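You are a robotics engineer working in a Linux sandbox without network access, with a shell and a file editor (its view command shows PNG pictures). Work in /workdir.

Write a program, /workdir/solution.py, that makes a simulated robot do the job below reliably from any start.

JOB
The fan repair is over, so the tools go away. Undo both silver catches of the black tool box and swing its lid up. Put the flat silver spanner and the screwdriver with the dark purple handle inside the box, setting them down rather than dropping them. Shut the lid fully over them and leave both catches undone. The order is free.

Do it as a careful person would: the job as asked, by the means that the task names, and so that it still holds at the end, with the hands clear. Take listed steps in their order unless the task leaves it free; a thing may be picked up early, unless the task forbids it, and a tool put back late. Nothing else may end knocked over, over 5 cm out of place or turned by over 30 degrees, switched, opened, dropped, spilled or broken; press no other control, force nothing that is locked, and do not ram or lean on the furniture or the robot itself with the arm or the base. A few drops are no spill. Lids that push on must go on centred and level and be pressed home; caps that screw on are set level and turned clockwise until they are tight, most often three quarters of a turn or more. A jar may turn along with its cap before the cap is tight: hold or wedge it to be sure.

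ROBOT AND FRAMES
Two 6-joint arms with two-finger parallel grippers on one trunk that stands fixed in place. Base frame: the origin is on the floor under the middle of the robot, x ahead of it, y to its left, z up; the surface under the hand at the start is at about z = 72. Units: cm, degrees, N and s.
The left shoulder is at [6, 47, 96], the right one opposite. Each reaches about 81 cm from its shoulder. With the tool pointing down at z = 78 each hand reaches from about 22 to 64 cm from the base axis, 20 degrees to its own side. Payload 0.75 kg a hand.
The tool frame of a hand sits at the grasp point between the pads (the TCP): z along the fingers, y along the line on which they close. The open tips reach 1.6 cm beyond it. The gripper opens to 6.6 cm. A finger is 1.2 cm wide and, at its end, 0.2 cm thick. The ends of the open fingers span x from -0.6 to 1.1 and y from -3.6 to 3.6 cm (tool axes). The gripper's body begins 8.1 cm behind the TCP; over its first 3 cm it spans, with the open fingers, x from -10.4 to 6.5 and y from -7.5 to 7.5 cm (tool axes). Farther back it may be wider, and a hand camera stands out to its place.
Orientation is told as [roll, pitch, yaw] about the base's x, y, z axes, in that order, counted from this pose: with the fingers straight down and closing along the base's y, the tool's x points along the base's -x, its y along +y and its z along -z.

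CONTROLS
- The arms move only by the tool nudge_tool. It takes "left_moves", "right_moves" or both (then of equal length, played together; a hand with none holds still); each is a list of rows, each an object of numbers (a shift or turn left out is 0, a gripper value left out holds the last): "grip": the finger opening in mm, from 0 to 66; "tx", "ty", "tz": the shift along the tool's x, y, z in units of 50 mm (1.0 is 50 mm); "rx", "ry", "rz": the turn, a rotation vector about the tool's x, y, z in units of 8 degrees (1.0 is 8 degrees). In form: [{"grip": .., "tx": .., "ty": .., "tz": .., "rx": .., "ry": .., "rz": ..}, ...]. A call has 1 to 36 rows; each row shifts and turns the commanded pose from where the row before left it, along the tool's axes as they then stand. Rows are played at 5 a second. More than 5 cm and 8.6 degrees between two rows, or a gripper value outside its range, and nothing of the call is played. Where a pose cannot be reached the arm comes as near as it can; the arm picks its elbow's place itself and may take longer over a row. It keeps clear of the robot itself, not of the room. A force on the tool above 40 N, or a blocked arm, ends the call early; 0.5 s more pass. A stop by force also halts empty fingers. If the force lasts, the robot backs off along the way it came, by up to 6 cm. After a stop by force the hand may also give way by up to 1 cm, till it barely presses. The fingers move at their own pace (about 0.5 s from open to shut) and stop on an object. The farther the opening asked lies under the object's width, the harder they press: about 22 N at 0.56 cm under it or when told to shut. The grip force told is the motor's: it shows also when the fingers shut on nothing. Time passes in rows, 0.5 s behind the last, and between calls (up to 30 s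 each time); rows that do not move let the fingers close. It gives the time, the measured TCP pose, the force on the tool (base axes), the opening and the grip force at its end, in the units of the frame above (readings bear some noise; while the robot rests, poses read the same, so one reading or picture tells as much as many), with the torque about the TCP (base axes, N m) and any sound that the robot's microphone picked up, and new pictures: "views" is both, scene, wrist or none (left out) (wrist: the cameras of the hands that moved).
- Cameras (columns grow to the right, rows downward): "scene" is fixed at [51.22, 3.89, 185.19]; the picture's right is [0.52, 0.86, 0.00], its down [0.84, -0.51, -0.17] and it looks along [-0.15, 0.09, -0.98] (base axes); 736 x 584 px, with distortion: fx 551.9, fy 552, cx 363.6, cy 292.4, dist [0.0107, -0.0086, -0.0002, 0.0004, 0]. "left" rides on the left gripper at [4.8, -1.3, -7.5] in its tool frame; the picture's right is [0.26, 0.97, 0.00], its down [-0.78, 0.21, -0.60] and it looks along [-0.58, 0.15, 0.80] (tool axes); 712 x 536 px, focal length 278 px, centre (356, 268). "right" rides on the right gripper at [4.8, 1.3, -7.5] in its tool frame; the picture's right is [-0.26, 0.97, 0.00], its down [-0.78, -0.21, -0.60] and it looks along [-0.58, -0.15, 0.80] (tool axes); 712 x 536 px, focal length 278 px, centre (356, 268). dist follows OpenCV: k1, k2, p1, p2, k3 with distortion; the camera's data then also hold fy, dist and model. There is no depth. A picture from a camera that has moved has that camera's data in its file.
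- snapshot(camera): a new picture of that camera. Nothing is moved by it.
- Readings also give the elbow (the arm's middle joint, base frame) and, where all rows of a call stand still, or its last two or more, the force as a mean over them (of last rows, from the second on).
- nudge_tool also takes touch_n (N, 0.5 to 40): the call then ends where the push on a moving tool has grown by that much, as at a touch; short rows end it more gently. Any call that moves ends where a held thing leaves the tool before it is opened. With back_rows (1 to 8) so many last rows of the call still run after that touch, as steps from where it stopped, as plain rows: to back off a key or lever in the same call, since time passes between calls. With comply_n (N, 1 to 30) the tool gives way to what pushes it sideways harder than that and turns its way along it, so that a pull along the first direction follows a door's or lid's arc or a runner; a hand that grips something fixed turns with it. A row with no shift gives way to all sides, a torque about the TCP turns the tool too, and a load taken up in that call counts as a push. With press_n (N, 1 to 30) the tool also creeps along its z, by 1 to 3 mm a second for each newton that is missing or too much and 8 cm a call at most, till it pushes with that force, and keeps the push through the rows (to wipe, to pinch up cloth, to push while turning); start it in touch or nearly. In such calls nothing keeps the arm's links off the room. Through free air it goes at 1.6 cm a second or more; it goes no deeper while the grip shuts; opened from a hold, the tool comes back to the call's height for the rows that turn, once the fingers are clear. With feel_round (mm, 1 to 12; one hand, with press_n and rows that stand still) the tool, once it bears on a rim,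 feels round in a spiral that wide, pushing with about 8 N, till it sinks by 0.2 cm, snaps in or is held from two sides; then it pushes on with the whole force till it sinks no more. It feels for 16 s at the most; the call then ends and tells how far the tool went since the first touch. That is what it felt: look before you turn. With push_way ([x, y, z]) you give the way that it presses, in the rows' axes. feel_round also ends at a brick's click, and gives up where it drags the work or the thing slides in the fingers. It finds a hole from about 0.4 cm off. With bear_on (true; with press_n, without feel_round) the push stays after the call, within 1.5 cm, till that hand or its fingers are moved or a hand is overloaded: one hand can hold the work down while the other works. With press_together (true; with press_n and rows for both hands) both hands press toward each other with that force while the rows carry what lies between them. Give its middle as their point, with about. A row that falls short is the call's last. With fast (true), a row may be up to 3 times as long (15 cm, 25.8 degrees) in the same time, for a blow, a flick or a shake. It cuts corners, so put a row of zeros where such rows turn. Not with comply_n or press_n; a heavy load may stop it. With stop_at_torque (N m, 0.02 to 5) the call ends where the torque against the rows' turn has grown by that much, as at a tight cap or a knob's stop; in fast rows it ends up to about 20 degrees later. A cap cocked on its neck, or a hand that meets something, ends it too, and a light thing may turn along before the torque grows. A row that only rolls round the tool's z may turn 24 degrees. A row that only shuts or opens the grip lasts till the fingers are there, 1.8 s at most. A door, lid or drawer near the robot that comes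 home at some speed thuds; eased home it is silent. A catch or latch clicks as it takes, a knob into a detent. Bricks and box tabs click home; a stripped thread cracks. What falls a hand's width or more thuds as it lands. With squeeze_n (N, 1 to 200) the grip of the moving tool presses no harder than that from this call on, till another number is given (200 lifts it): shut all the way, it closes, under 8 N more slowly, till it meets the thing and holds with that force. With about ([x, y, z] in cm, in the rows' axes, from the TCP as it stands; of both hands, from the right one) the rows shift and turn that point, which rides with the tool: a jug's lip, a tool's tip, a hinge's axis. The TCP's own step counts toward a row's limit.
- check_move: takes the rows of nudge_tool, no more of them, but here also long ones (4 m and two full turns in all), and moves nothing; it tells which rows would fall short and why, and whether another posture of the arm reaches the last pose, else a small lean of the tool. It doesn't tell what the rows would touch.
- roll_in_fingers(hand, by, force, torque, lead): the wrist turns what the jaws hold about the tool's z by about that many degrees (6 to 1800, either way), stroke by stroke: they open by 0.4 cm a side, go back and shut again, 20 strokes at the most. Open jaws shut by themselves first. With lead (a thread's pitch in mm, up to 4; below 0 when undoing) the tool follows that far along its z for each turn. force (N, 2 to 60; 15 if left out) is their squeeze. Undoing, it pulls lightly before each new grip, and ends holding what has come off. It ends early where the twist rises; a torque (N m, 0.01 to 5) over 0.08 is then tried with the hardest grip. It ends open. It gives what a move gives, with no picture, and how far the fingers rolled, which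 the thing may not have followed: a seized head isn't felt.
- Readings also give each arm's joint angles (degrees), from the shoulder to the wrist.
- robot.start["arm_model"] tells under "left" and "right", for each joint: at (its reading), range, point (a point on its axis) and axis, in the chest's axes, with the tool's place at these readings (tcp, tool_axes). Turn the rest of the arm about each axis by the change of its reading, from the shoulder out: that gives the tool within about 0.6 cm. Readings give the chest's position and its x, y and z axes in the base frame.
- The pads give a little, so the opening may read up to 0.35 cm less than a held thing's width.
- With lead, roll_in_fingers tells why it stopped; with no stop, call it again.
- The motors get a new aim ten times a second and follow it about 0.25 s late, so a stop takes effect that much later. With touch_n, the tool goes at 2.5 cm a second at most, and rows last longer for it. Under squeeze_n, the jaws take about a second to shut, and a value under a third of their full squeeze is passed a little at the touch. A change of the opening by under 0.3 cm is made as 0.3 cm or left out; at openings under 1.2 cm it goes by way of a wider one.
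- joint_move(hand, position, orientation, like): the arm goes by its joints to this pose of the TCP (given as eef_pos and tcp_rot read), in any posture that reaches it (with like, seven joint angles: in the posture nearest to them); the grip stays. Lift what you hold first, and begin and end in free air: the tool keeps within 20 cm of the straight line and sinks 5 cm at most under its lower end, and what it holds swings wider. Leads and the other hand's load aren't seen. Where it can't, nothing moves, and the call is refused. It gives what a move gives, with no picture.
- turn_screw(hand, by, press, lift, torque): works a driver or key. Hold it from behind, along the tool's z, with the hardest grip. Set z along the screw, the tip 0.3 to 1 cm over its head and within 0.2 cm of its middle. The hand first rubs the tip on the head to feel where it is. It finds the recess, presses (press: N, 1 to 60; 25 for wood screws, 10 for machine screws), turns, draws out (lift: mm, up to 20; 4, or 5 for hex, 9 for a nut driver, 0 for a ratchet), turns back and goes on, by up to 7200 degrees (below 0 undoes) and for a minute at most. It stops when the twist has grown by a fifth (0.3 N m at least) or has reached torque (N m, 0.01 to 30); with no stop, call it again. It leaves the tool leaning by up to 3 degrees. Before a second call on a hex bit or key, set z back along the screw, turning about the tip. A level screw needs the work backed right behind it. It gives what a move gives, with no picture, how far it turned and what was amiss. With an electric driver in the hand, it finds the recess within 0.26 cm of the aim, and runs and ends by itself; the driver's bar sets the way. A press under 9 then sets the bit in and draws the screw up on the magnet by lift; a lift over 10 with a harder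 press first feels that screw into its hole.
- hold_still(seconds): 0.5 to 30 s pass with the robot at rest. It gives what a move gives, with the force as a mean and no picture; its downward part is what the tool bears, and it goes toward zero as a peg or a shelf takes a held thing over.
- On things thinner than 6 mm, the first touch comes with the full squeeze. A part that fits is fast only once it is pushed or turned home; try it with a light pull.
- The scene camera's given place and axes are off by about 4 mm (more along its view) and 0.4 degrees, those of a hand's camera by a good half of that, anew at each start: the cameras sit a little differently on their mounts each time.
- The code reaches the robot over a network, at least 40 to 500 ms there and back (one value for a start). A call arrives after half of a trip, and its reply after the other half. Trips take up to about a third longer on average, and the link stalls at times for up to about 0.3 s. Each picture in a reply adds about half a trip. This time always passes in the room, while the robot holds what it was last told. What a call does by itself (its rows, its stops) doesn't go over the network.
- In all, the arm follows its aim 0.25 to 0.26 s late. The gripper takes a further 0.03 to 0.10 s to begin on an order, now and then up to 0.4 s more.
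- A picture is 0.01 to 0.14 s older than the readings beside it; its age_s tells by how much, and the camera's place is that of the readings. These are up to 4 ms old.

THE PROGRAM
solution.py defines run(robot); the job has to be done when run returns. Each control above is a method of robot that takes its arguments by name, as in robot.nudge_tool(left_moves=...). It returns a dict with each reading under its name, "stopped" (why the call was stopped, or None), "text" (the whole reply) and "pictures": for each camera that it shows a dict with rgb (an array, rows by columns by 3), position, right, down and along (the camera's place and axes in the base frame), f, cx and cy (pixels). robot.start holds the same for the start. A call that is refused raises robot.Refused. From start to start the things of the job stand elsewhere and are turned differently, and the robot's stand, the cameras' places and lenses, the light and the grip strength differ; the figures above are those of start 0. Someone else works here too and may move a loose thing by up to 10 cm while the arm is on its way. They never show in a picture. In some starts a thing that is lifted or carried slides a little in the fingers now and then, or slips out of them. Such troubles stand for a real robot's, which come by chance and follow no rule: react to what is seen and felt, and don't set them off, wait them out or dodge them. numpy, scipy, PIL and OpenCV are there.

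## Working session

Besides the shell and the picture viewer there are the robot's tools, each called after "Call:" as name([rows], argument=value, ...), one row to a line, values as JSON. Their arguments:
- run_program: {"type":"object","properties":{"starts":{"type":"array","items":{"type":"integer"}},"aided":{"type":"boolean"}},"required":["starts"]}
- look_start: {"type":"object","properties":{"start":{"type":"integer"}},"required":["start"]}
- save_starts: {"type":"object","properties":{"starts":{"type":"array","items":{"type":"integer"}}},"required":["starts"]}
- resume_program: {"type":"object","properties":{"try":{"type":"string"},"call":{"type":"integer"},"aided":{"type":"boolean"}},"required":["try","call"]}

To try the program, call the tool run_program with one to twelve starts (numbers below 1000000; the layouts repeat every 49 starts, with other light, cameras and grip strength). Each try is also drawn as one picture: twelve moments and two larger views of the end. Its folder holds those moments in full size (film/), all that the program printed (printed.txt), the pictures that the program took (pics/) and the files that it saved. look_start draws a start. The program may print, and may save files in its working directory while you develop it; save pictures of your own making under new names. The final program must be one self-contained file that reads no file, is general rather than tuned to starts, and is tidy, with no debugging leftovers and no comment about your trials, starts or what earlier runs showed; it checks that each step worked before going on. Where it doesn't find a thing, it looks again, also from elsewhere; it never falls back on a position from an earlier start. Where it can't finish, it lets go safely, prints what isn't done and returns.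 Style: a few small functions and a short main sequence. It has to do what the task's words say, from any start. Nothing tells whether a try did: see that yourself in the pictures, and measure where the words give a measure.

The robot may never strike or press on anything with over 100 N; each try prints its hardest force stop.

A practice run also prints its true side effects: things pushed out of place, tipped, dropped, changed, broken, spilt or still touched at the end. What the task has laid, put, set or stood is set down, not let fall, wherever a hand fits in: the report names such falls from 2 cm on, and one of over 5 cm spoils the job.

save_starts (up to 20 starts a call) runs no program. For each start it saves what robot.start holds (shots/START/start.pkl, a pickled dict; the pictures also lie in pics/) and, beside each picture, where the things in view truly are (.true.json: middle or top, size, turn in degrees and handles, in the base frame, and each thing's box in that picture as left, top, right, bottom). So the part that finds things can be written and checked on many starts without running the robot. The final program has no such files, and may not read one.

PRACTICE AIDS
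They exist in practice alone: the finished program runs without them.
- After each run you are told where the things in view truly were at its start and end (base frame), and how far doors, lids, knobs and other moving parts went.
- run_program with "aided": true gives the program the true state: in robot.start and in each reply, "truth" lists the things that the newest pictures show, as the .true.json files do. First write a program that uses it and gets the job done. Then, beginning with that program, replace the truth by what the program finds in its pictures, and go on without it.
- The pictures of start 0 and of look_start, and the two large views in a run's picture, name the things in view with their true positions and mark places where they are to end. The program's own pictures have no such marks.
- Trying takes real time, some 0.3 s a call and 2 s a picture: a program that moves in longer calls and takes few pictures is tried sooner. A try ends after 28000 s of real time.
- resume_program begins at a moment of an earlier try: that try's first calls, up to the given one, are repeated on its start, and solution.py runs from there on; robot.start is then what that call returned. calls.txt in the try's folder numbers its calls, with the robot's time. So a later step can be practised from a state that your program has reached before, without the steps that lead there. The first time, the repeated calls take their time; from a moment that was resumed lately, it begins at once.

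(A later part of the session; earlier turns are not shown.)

```bash
cd /workdir; cut -c1-260 runs/014_start4/printed.txt | sed 's/anner.*t1 l box/box/; s/river.*t0//' ; ls runs/014_start4/pics; tail -60 runs/014_start4/calls.txt | cut -c1-150
```

```text
[ 51.23  -4.76 180.11]
[ 50.9  -5.  180. ]
[-0.    0.02  0.11 -0.39 -1.09 -2.94  0.03  0.04  0.27 -0.05  0.13 -0.11  0.25  0.07]
[ 2.1   0.68 -0.43 -4.88 -1.49  0.79  0.01 -0.02 -0.02  0.11  0.53  0.17  0.11  0.02]
saved s1 t 126.0
above l t 140.0 tip [ 11.04 -11.19  88.82] err [ 0.08  0.01 -0.08] F [-6.27  9.72 -5.2 ] gap 0.0 left  0.0 right 0.0 lid -0.0 box [50.9, -5.0, 78.1] -90.0 t0   
2 l t 141.6 tip [ 10.38 -11.24  87.92] err [-0.18 -0.04  0.32] F [0.4 1.7 5.7] gap 0.0 left  0.0 right 0.0 lid -0.0 box [50.9, -5.0, 78.1] -90.0 t0   
3 l t 143.2 tip [ 10.38 -11.29  86.93] err [-0.18 -0.09  0.33] F [-3.99  3.11  6.  ] gap 0.0 left  0.0 right 0.0 lid -0.0 box [50.9, -5.0, 78.1] -90.0 t0   
4 l t 144.8 tip [ 10.62 -11.15  85.9 ] err [-0.24  0.05  0.4 ] F [-2.39  2.61  6.1 ] gap 0.0 left  0.2 right 0.0 lid -0.0 box [50.9, -5.0, 78.1] -90.0 t0   
5 l t 146.4 tip [ 11.82 -11.18  85.29] err [-0.34  0.02  0.29] F [-13.65  18.24  -1.3 ] gap 0.0 left  20.9 right 0.0 lid -0.0 box [50.9, -5.0, 78.1] -90.0 t0   
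6 l t 148.2 tip [ 13.11 -11.28  84.39] err [-0.25 -0.07  0.19] F [-11.56  15.83  -2.9 ] gap 0.0 left  47.0 right 0.0 lid -0.0 box [50.9, -5.0, 78.1] -90.0 t0   
7 l t 150.0 tip [ 14.06 -11.16  83.09] err [-0.2   0.04  0.29] F [-3.79  4.01  6.5 ] gap 0.0 left  74.3 right 0.0 lid -0.0 box [50.9, -5.0, 78.1] -90.0 t0   
8 l t 151.8 tip [ 14.39 -11.08  81.44] err [-0.17  0.12  0.44] F [-2.59  2.91  7.6 ] gap 0.0 left  100.0 right 0.0 lid -0.0 box [50.9, -5.0, 78.1] -90.0 t0  heard: click 
9 l t 153.6 tip [ 14.72 -10.96  83.98] err [-0.04  0.25  0.18] F [ 0.2 -1.1 -9.6] gap 0.0 left  100.0 right 0.0 lid -0.0 box [50.9, -5.0, 78.1] -90.0 t0  heard: click 
10 l t 155.8 tip [ 14.7  -10.98  87.61] err [-0.06  0.22  0.31] F [ 1.2 -1.7 -9.4] gap 0.0 left  100.0 right 0.0 lid -0.0 box [50.9, -5.0, 78.1] -90.0 t0  heard: click 
11 l t 158.2 tip [ 13.96 -11.26  91.57] err [-0.2  -0.05  0.27] F [ 0.6  1.1 -8.9] gap 0.0 left  100.0 right 0.0 lid -0.0 box [50.9, -5.0, 78.1] -90.0 t0  heard: click 
above r t 175.7 tip [11.01 11.03 89.11] err [ 0.01 -0.17  0.21] F [0.81 2.4  2.4 ] gap 0.0 left  100.0 right 0.0 lid -0.0 box [50.9, -5.0, 78.1] -90.0 t0   
2 r t 177.3 tip [10.74 11.33 87.34] err [ 0.14  0.13 -0.26] F [-0.3 -2.   5.5] gap 0.0 left  100.0 right 0.0 lid -0.0 box [50.9, -5.0, 78.1] -90.0 t0   
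3 r t 178.7 tip [10.63 11.54 86.32] err [ 0.03  0.34 -0.28] F [1.91 2.7  3.9 ] gap 0.0 left  100.0 right 0.0 lid -0.0 box [50.9, -5.0, 78.1] -90.0 t0   
4 r t 180.1 tip [10.62 11.41 85.8 ] err [-0.28  0.21  0.3 ] F [-3.5   0.41 10.7 ] gap 0.0 left  100.0 right 1.7 lid -0.0 box [50.9, -5.0, 78.1] -90.0 t0   
5 r t 181.7 tip [12.17 11.38 85.08] err [-0.03  0.17  0.08] F [-12.12 -10.27  -2.6 ] gap 0.0 left  100.0 right 28.5 lid -0.0 box [50.9, -5.0, 78.1] -90.0 t0   
6 r t 183.3 tip [13.3  11.44 84.06] err [-0.1   0.23 -0.14] F [-12.52 -10.87  -3.4 ] gap 0.0 left  100.0 right 54.9 lid -0.0 box [50.9, -5.0, 78.1] -90.0 t0   
7 r t 184.9 tip [14.39 11.35 82.63] err [ 0.09  0.15 -0.17] F [-2.5  -0.89  6.2 ] gap 0.0 left  100.0 right 83.2 lid -0.0 box [50.9, -5.0, 78.1] -90.0 t0   
8 r t 186.5 tip [14.75 11.37 80.82] err [ 0.15  0.16 -0.18] F [-2.2 -1.5  6.7] gap 0.0 left  100.0 right 99.9 lid -0.0 box [50.9, -5.0, 78.1] -90.0 t0  heard: click 
9 r t 188.5 tip [14.84 11.08 83.57] err [ 0.04 -0.13 -0.23] F [-0.2  0.  -8.7] gap 0.0 left  100.0 right 99.9 lid -0.0 box [50.9, -5.0, 78.1] -90.0 t0  heard: click 
10 r t 190.9 tip [14.85 11.15 87.22] err [ 0.05 -0.06 -0.08] F [-1.  -1.1 -9.1] gap 0.0 left  100.0 right 99.9 lid -0.0 box [50.9, -5.0, 78.1] -90.0 t0  heard: click 
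11 r t 193.3 tip [14.22 11.16 91.22] err [ 0.02 -0.05 -0.08] F [-0.4 -1.5 -8.7] gap 0.0 left  100.0 right 99.9 lid -0.0 box [50.9, -5.0, 78.1] -90.0 t0  heard: click 
0.04751630492705149 [ 51.23  -4.76 180.18]
saved s2 t 198.3
1 0 r t 211.6 tip [11.71 -0.08 87.12] err [ 0.07 -0.08  0.19] F [ 5.43 10.49  6.  ] gap 6.36 left  100.0 right 99.9 lid -0.0 box [50.9, -5.0, 78.1] -90.0 t0   
2 0 r t 213.2 tip [ 9.74 -0.14 87.12] err [ 0.24 -0.14  0.19] F [11.13 11.87  8.  ] gap 6.34 left  100.0 right 99.9 lid -0.0 box [50.9, -5.0, 78.1] -90.0 t0   
3 1 r t 214.5 tip [ 9.65 -0.11 87.19] err [ 0.18 -0.12 -0.26] F [  1.89  -4.21 -10.6 ] gap 6.6 left  100.0 right 99.9 lid -0.0 box [50.9, -5.0, 78.1] -90.0 t0   
4 1 r t 215.9 tip [ 9.59 -0.02 87.48] err [ 0.16 -0.03 -0.5 ] F [ -4.24 -15.69 -14.3 ] gap 6.6 left  100.0 right 100.0 lid 0.1 box [50.9, -5.0, 78.1] -90.0 t0   
5 3 r t 217.3 tip [ 9.54 -0.01 88.14] err [ 0.24 -0.01 -0.55] F [  2.8    0.09 -12.2 ] gap 6.6 left  100.0 right 100.0 lid 1.7 box [50.9, -5.0, 78.1] -90.0 t0   
6 5 r t 218.7 tip [ 9.49 -0.09 88.75] err [ 0.35 -0.09 -0.65] F [  5.1    1.19 -11.9 ] gap 6.6 left  100.0 right 100.0 lid 3.3 box [50.9, -5.0, 78.1] -90.0 t0   
7 10 r t 220.6 tip [ 8.57 -0.52 90.34] err [ 0.76 -0.52 -0.38] F [  7.7   -0.92 -11.7 ] gap 6.6 left  100.0 right 100.0 lid 7.7 box [51.6, -4.8, 78.1] -91.0 t0   
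8 14 r t 222.4 tip [ 7.08 -0.62 91.73] err [ 0.75 -0.63 -0.33] F [  6.99  -2.12 -10.2 ] gap 6.6 left  100.0 right 100.0 lid 11.4 box [52.9, -4.8, 78.1] -92.0 t0   
9 20 r t 224.3 tip [ 6.4  -0.69 93.88] err [ 0.78 -0.7  -0.18] F [ 6.9  -1.42 -9.8 ] gap 6.6 left  100.0 right 100.0 lid 17.4 box [53.2, -4.8, 78.1] -92.0 t0   
10 25 r t 226.1 tip [ 5.57 -0.81 96.24] err [ 0.83 -0.81  0.22] F [ 7.   -0.52 -7.2 ] gap 6.6 left  100.0 right 100.0 lid 24.0 box [53.3, -4.7, 78.1] -93.0 t0   
11 30 r t 227.9 tip [ 4.81  0.32 98.02] err [ 0.86 -0.85  0.04] F [ -2.55 -18.59  -6.7 ] gap 6.6 left  100.0 right 100.0 lid 29.3 box [53.4, -4.8, 78.1] -92.0 t0   
12 36 r t 229.7 tip [ 3.75  1.58 99.96] err [ 0.74 -0.75  0.14] F [ -3.65 -18.99  -5.8 ] gap 6.6 left  100.0 right 100.0 lid 35.6 box [53.4, -4.9, 78.1] -92.0 t0   
13 42 r t 231.5 tip [  2.34   3.21 101.77] err [ 0.41 -0.29  0.37] F [ -4.44 -14.59  -3.8 ] gap 6.28 left  100.0 right 100.0 lid 42.6 box [53.4, -4.9, 78.1] -92.0 t0   
14 47 r t 233.3 tip [  1.08   4.29 102.95] err [ 0.39 -0.37  0.11] F [ -4.84 -12.89  -4.5 ] gap 6.0 left  100.0 right 100.0 lid 45.2 box [53.4, -4.9, 78.1] -92.0 t0   
15 52 r t 235.2 tip [ -0.68   5.84 103.61] err [0.06 0.01 0.16] F [-0.  -1.6  4.2] gap 4.28 left  100.0 right 100.0 lid -0.0 box [53.4, -4.9, 78.1] -92.0 t0  heard: thud 
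16 58 r t 236.8 tip [ -2.29   6.99 104.13] err [ 0.09 -0.01  0.2 ] F [4.81 4.99 4.7 ] gap 2.61 left  100.0 right 100.0 lid -0.0 box [53.4, -4.9, 78.1] -92.0 t0  heard: thud 
17 60 r t 238.4 tip [ -3.15   6.99 104.5 ] err [-0.02 -0.01  0.39] F [7.42 6.78 4.2 ] gap 1.51 left  100.0 right 100.0 lid -0.0 box [53.4, -4.9, 78.1] -92.0 t0  heard: thud 
18 63 r t 240.0 tip [ -4.01   7.06 104.63] err [-0.04  0.06  0.35] F [ 8.43 10.28  4.6 ] gap 0.0 left  100.0 right 100.0 lid -0.0 box [53.4, -4.9, 78.1] -92.0 t0  heard: thud 
19 68 r t 241.7 tip [ -5.71   6.95 105.  ] err [ 0.01 -0.05  0.2 ] F [ 0.8 -0.3 -9.5] gap 0.0 left  100.0 right 100.0 lid -0.0 box [53.4, -4.9, 78.1] -92.0 t0  heard: thud 
20 73 r t 243.5 tip [ -7.5    6.98 105.34] err [ 0.02 -0.02  0.18] F [  1.6  -1.3 -10.1] gap 0.0 left  100.0 right 100.0 lid -0.0 box [53.4, -4.9, 78.1] -92.0 t0  heard: thud 
21 78 r t 245.1 tip [ -9.34   6.96 105.78] err [ 0.   -0.04  0.43] F [ 1.6 -0.5 -7.7] gap 0.0 left  100.0 right 100.0 lid -0.0 box [53.4, -4.9, 78.1] -92.0 t0  heard: thud 
22 83 r t 246.9 tip [-11.13   7.07 105.86] err [0.05 0.07 0.47] F [13.53 10.76  1.2 ] gap 0.0 left  100.0 right 100.0 lid -0.0 box [53.4, -4.9, 78.1] -92.0 t0  heard: thud 
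23 88 r t 248.7 tip [-13.01   6.9  105.78] err [-0.01 -0.09  0.5 ] F [15.13 10.56  0.  ] gap 0.0 left  100.0 right 100.0 lid -0.0 box [53.4, -4.9, 78.1] -92.0 t0  heard: thud 
24 93 r t 250.7 tip [-14.79   6.9  105.59] err [ 0.02 -0.09  0.59] F [16.43 11.56 -0.3 ] gap 0.0 left  100.0 right 100.0 lid -0.0 box [53.4, -4.9, 78.1] -92.0 t0  heard: thud 
25 98 r t 253.1 tip [-16.46   6.84 105.16] err [ 0.13 -0.15  0.6 ] F [18.43 12.25 -1.7 ] gap 0.0 left  100.0 right 100.0 lid -0.0 box [53.4, -4.9, 78.1] -92.0 t0  heard: thud 
26 103 r t 255.4 tip [-18.26   6.87 104.65] err [ 0.07 -0.12  0.68] F [17.44 14.25 -0.4 ] gap 0.0 left  100.0 right 100.0 lid -0.0 box [53.4, -4.9, 78.1] -92.0 t0  heard: thud 
27 103 r t 257.6 tip [-15.21   7.03 105.36] err [0.05 0.04 0.32] F [-20.74 -15.34  -0.2 ] gap 3.97 left  100.0 right 100.0 lid -0.0 box [53.4, -4.9, 78.1] -92.0 t0  heard: thud 
28 103 r t 259.4 tip [-12.24   7.14 106.36] err [-0.05  0.15  0.27] F [-18.74 -14.35  -1.2 ] gap 3.97 left  100.0 right 100.0 lid -0.0 box [53.4, -4.9, 78.1] -92.0 t0  heard: thud 
(array([ 54.21,  -5.43, 178.01]), np.float32(0.29830247)) (array([ 53.74,  -4.65, 177.9 ]), np.float32(0.7310281))
saved s3 t 265.6
000_left.json
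000_left.png
000_right.json
000_right.png
000_scene.json
000_scene.png
004_scene.json
004_scene.png
005_left.json
005_left.png
006_left.json
006_left.png
008_left.json
008_left.png
009_left.json
009_left.png
011_left.json
011_left.png
012_left.json
012_left.png
016_left.json
016_left.png
018_left.json
018_left.png
019_left.json
019_left.png
021_left.json
021_left.png
026_right.json
026_right.png
028_right.json
028_right.png
029_right.json
029_right.png
031_right.json
031_right.png
032_right.json
032_right.png
034_right.json
034_right.png
036_right.json
036_right.png
037_right.json
037_right.png
039_right.json
039_right.png
042_right.json
042_right.png
045_scene.json
045_scene.png
046_scene.json
046_scene.png
049_scene.json
049_scene.png
069_scene.json
069_scene.png
088_scene.json
088_scene.png
090_scene.json
090_scene.png
096_right.json
096_right.png
096_scene.json
096_scene.png
100_right.json
100_right.png
100_scene.json
100_scene.png
102_right.json
102_right.png
102_scene.json
102_scene.png
108_right.json
108_right.png
108_scene.json
108_scene.png
112_right.json
112_right.png
112_scene.json
112_scene.png
121_right.json
121_right.png
121_scene.json
121_scene.png
125_scene.json
125_scene.png
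43 151.8 s nudge_tool
44 153.6 s nudge_tool
45 155.8 s nudge_tool
46 158.2 s nudge_tool
47 164.1 s nudge_tool
48 169.1 s nudge_tool
49 169.2 s snapshot
50 170.9 s nudge_tool
51 172.1 s nudge_tool
52 173.3 s nudge_tool
53 174.5 s nudge_tool
54 175.7 s nudge_tool
55 177.3 s nudge_tool
56 178.7 s nudge_tool
57 180.1 s nudge_tool
58 181.7 s nudge_tool
59 183.3 s nudge_tool
60 184.9 s nudge_tool
61 186.5 s nudge_tool
62 188.5 s nudge_tool
63 190.9 s nudge_tool
64 193.3 s nudge_tool
65 198.3 s nudge_tool
66 198.4 s snapshot
67 205.0 s nudge_tool
68 205.1 s snapshot
69 206.4 s nudge_tool
70 207.6 s nudge_tool
71 208.8 s nudge_tool
72 210.0 s nudge_tool
73 211.6 s nudge_tool
74 213.2 s nudge_tool
75 214.5 s nudge_tool
76 215.9 s nudge_tool
77 217.3 s nudge_tool
78 218.7 s nudge_tool
79 220.6 s nudge_tool
80 222.4 s nudge_tool
81 224.3 s nudge_tool
82 226.1 s nudge_tool
83 227.9 s nudge_tool
84 229.7 s nudge_tool
85 231.5 s nudge_tool
86 233.3 s nudge_tool
87 235.2 s nudge_tool
88 236.8 s nudge_tool
89 238.4 s nudge_tool
90 240.0 s nudge_tool
91 241.7 s nudge_tool
92 243.5 s nudge_tool
93 245.1 s nudge_tool
94 246.9 s nudge_tool
95 248.7 s nudge_tool
96 250.7 s nudge_tool
97 253.1 s nudge_tool
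98 255.4 s nudge_tool
99 257.6 s nudge_tool
100 259.4 s nudge_tool
101 265.6 s nudge_tool
102 265.6 s snapshot
```

View /workdir/runs/014_start4/film.png

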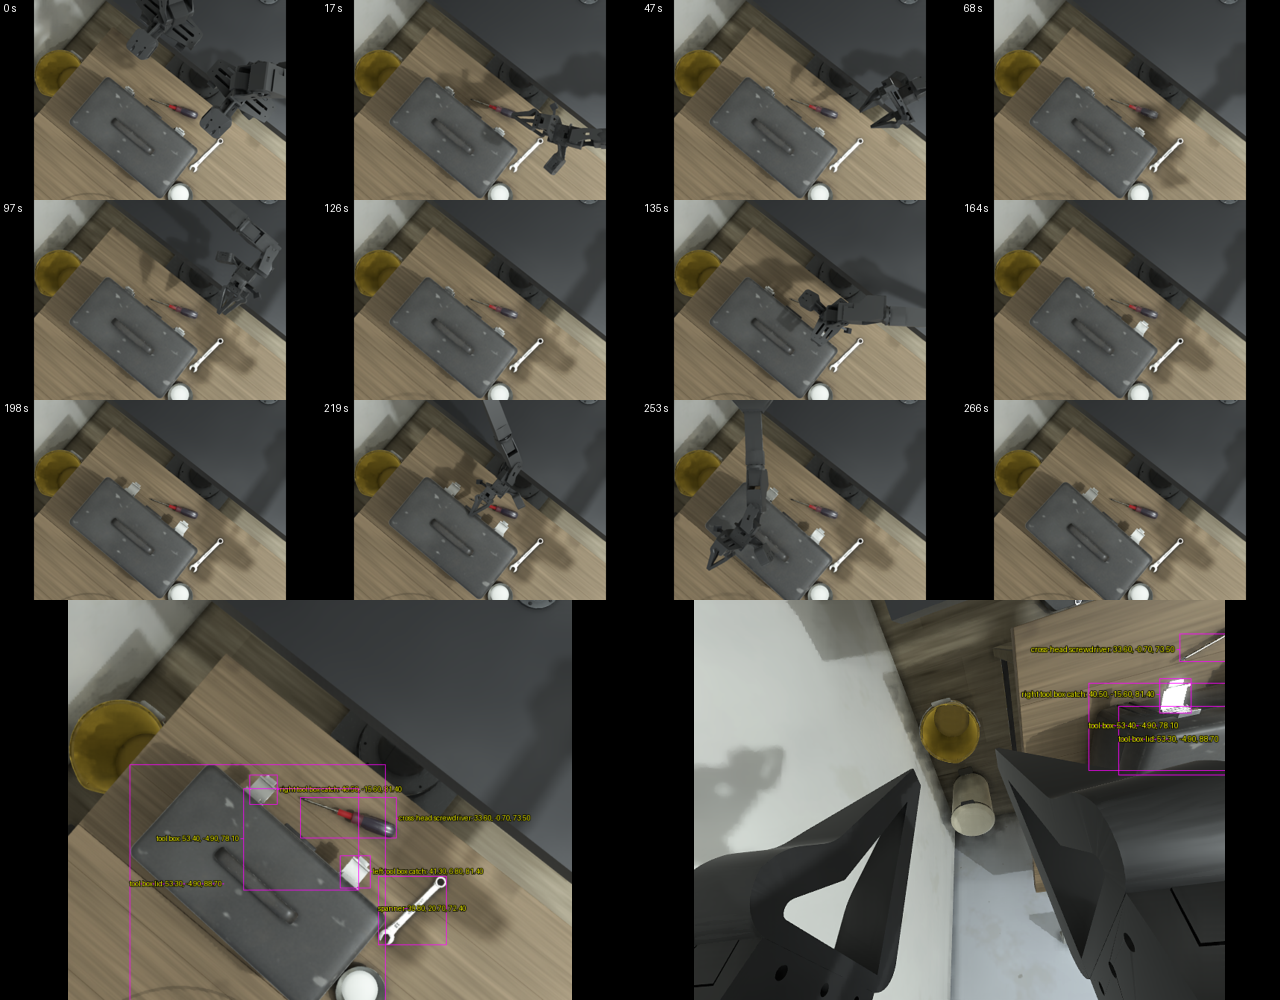

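```bash
cd /workdir; cat mont.py crop.py; P=runs/014_start4/pics; python - <<'E'
import cv2,numpy as np
P='runs/014_start4/pics/'
im=[cv2.imread(P+f) for f in('096_right.png','100_right.png','102_right.png','108_right.png')]
im=[(255*(i/255)**.6).astype(np.uint8) for i in im]
cv2.imwrite('v/a.png',np.vstack([np.hstack(im[:2]),np.hstack(im[2:])]))
E
```

```text
import sys,cv2,numpy as np
def mont(ims,cols,scale=1.0,labels=None):
    ims=[cv2.resize(i,None,fx=scale,fy=scale,interpolation=cv2.INTER_AREA if scale<1 else cv2.INTER_CUBIC) for i in ims]
    h=max(i.shape[0] for i in ims);w=max(i.shape[1] for i in ims)
    rows=(len(ims)+cols-1)//cols
    M=np.zeros((rows*h,cols*w,3),np.uint8)
    for k,i in enumerate(ims):
        if labels: 
            i=i.copy();cv2.putText(i,str(labels[k]),(4,16),0,0.55,(0,255,255),2)
        M[k//cols*h:k//cols*h+i.shape[0],k%cols*w:k%cols*w+i.shape[1]]=i
    return M
if __name__=='__main__':
    out,cols,scale=sys.argv[1],int(sys.argv[2]),float(sys.argv[3])
    fs=sys.argv[4:]
    cv2.imwrite(out,mont([cv2.imread(f) for f in fs],cols,scale,[f.replace('/pics','').replace('.png','')[-22:] for f in fs]))
import cv2,numpy as np,sys
from mont import mont
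def crop(f,x0,y0,x1,y1,s=4,g=1.0,grid=20):
    im=cv2.imread(f) if isinstance(f,str) else f
    c=im[y0:y1,x0:x1]
    c=(255*(c/255.)**g).astype(np.uint8)
    c=cv2.resize(c,None,fx=s,fy=s,interpolation=cv2.INTER_CUBIC)
    for x in range((x0//grid+1)*grid,x1,grid):
        X=int((x-x0+.5)*s); cv2.line(c,(X,0),(X,8),(0,255,255),1); cv2.putText(c,str(x),(X-12,20),0,.38,(0,255,255),1)
    for y in range((y0//grid+1)*grid,y1,grid):
        Y=int((y-y0+.5)*s); cv2.line(c,(0,Y),(8,Y),(0,255,255),1); cv2.putText(c,str(y),(10,Y+4),0,.38,(0,255,255),1)
    return c
```

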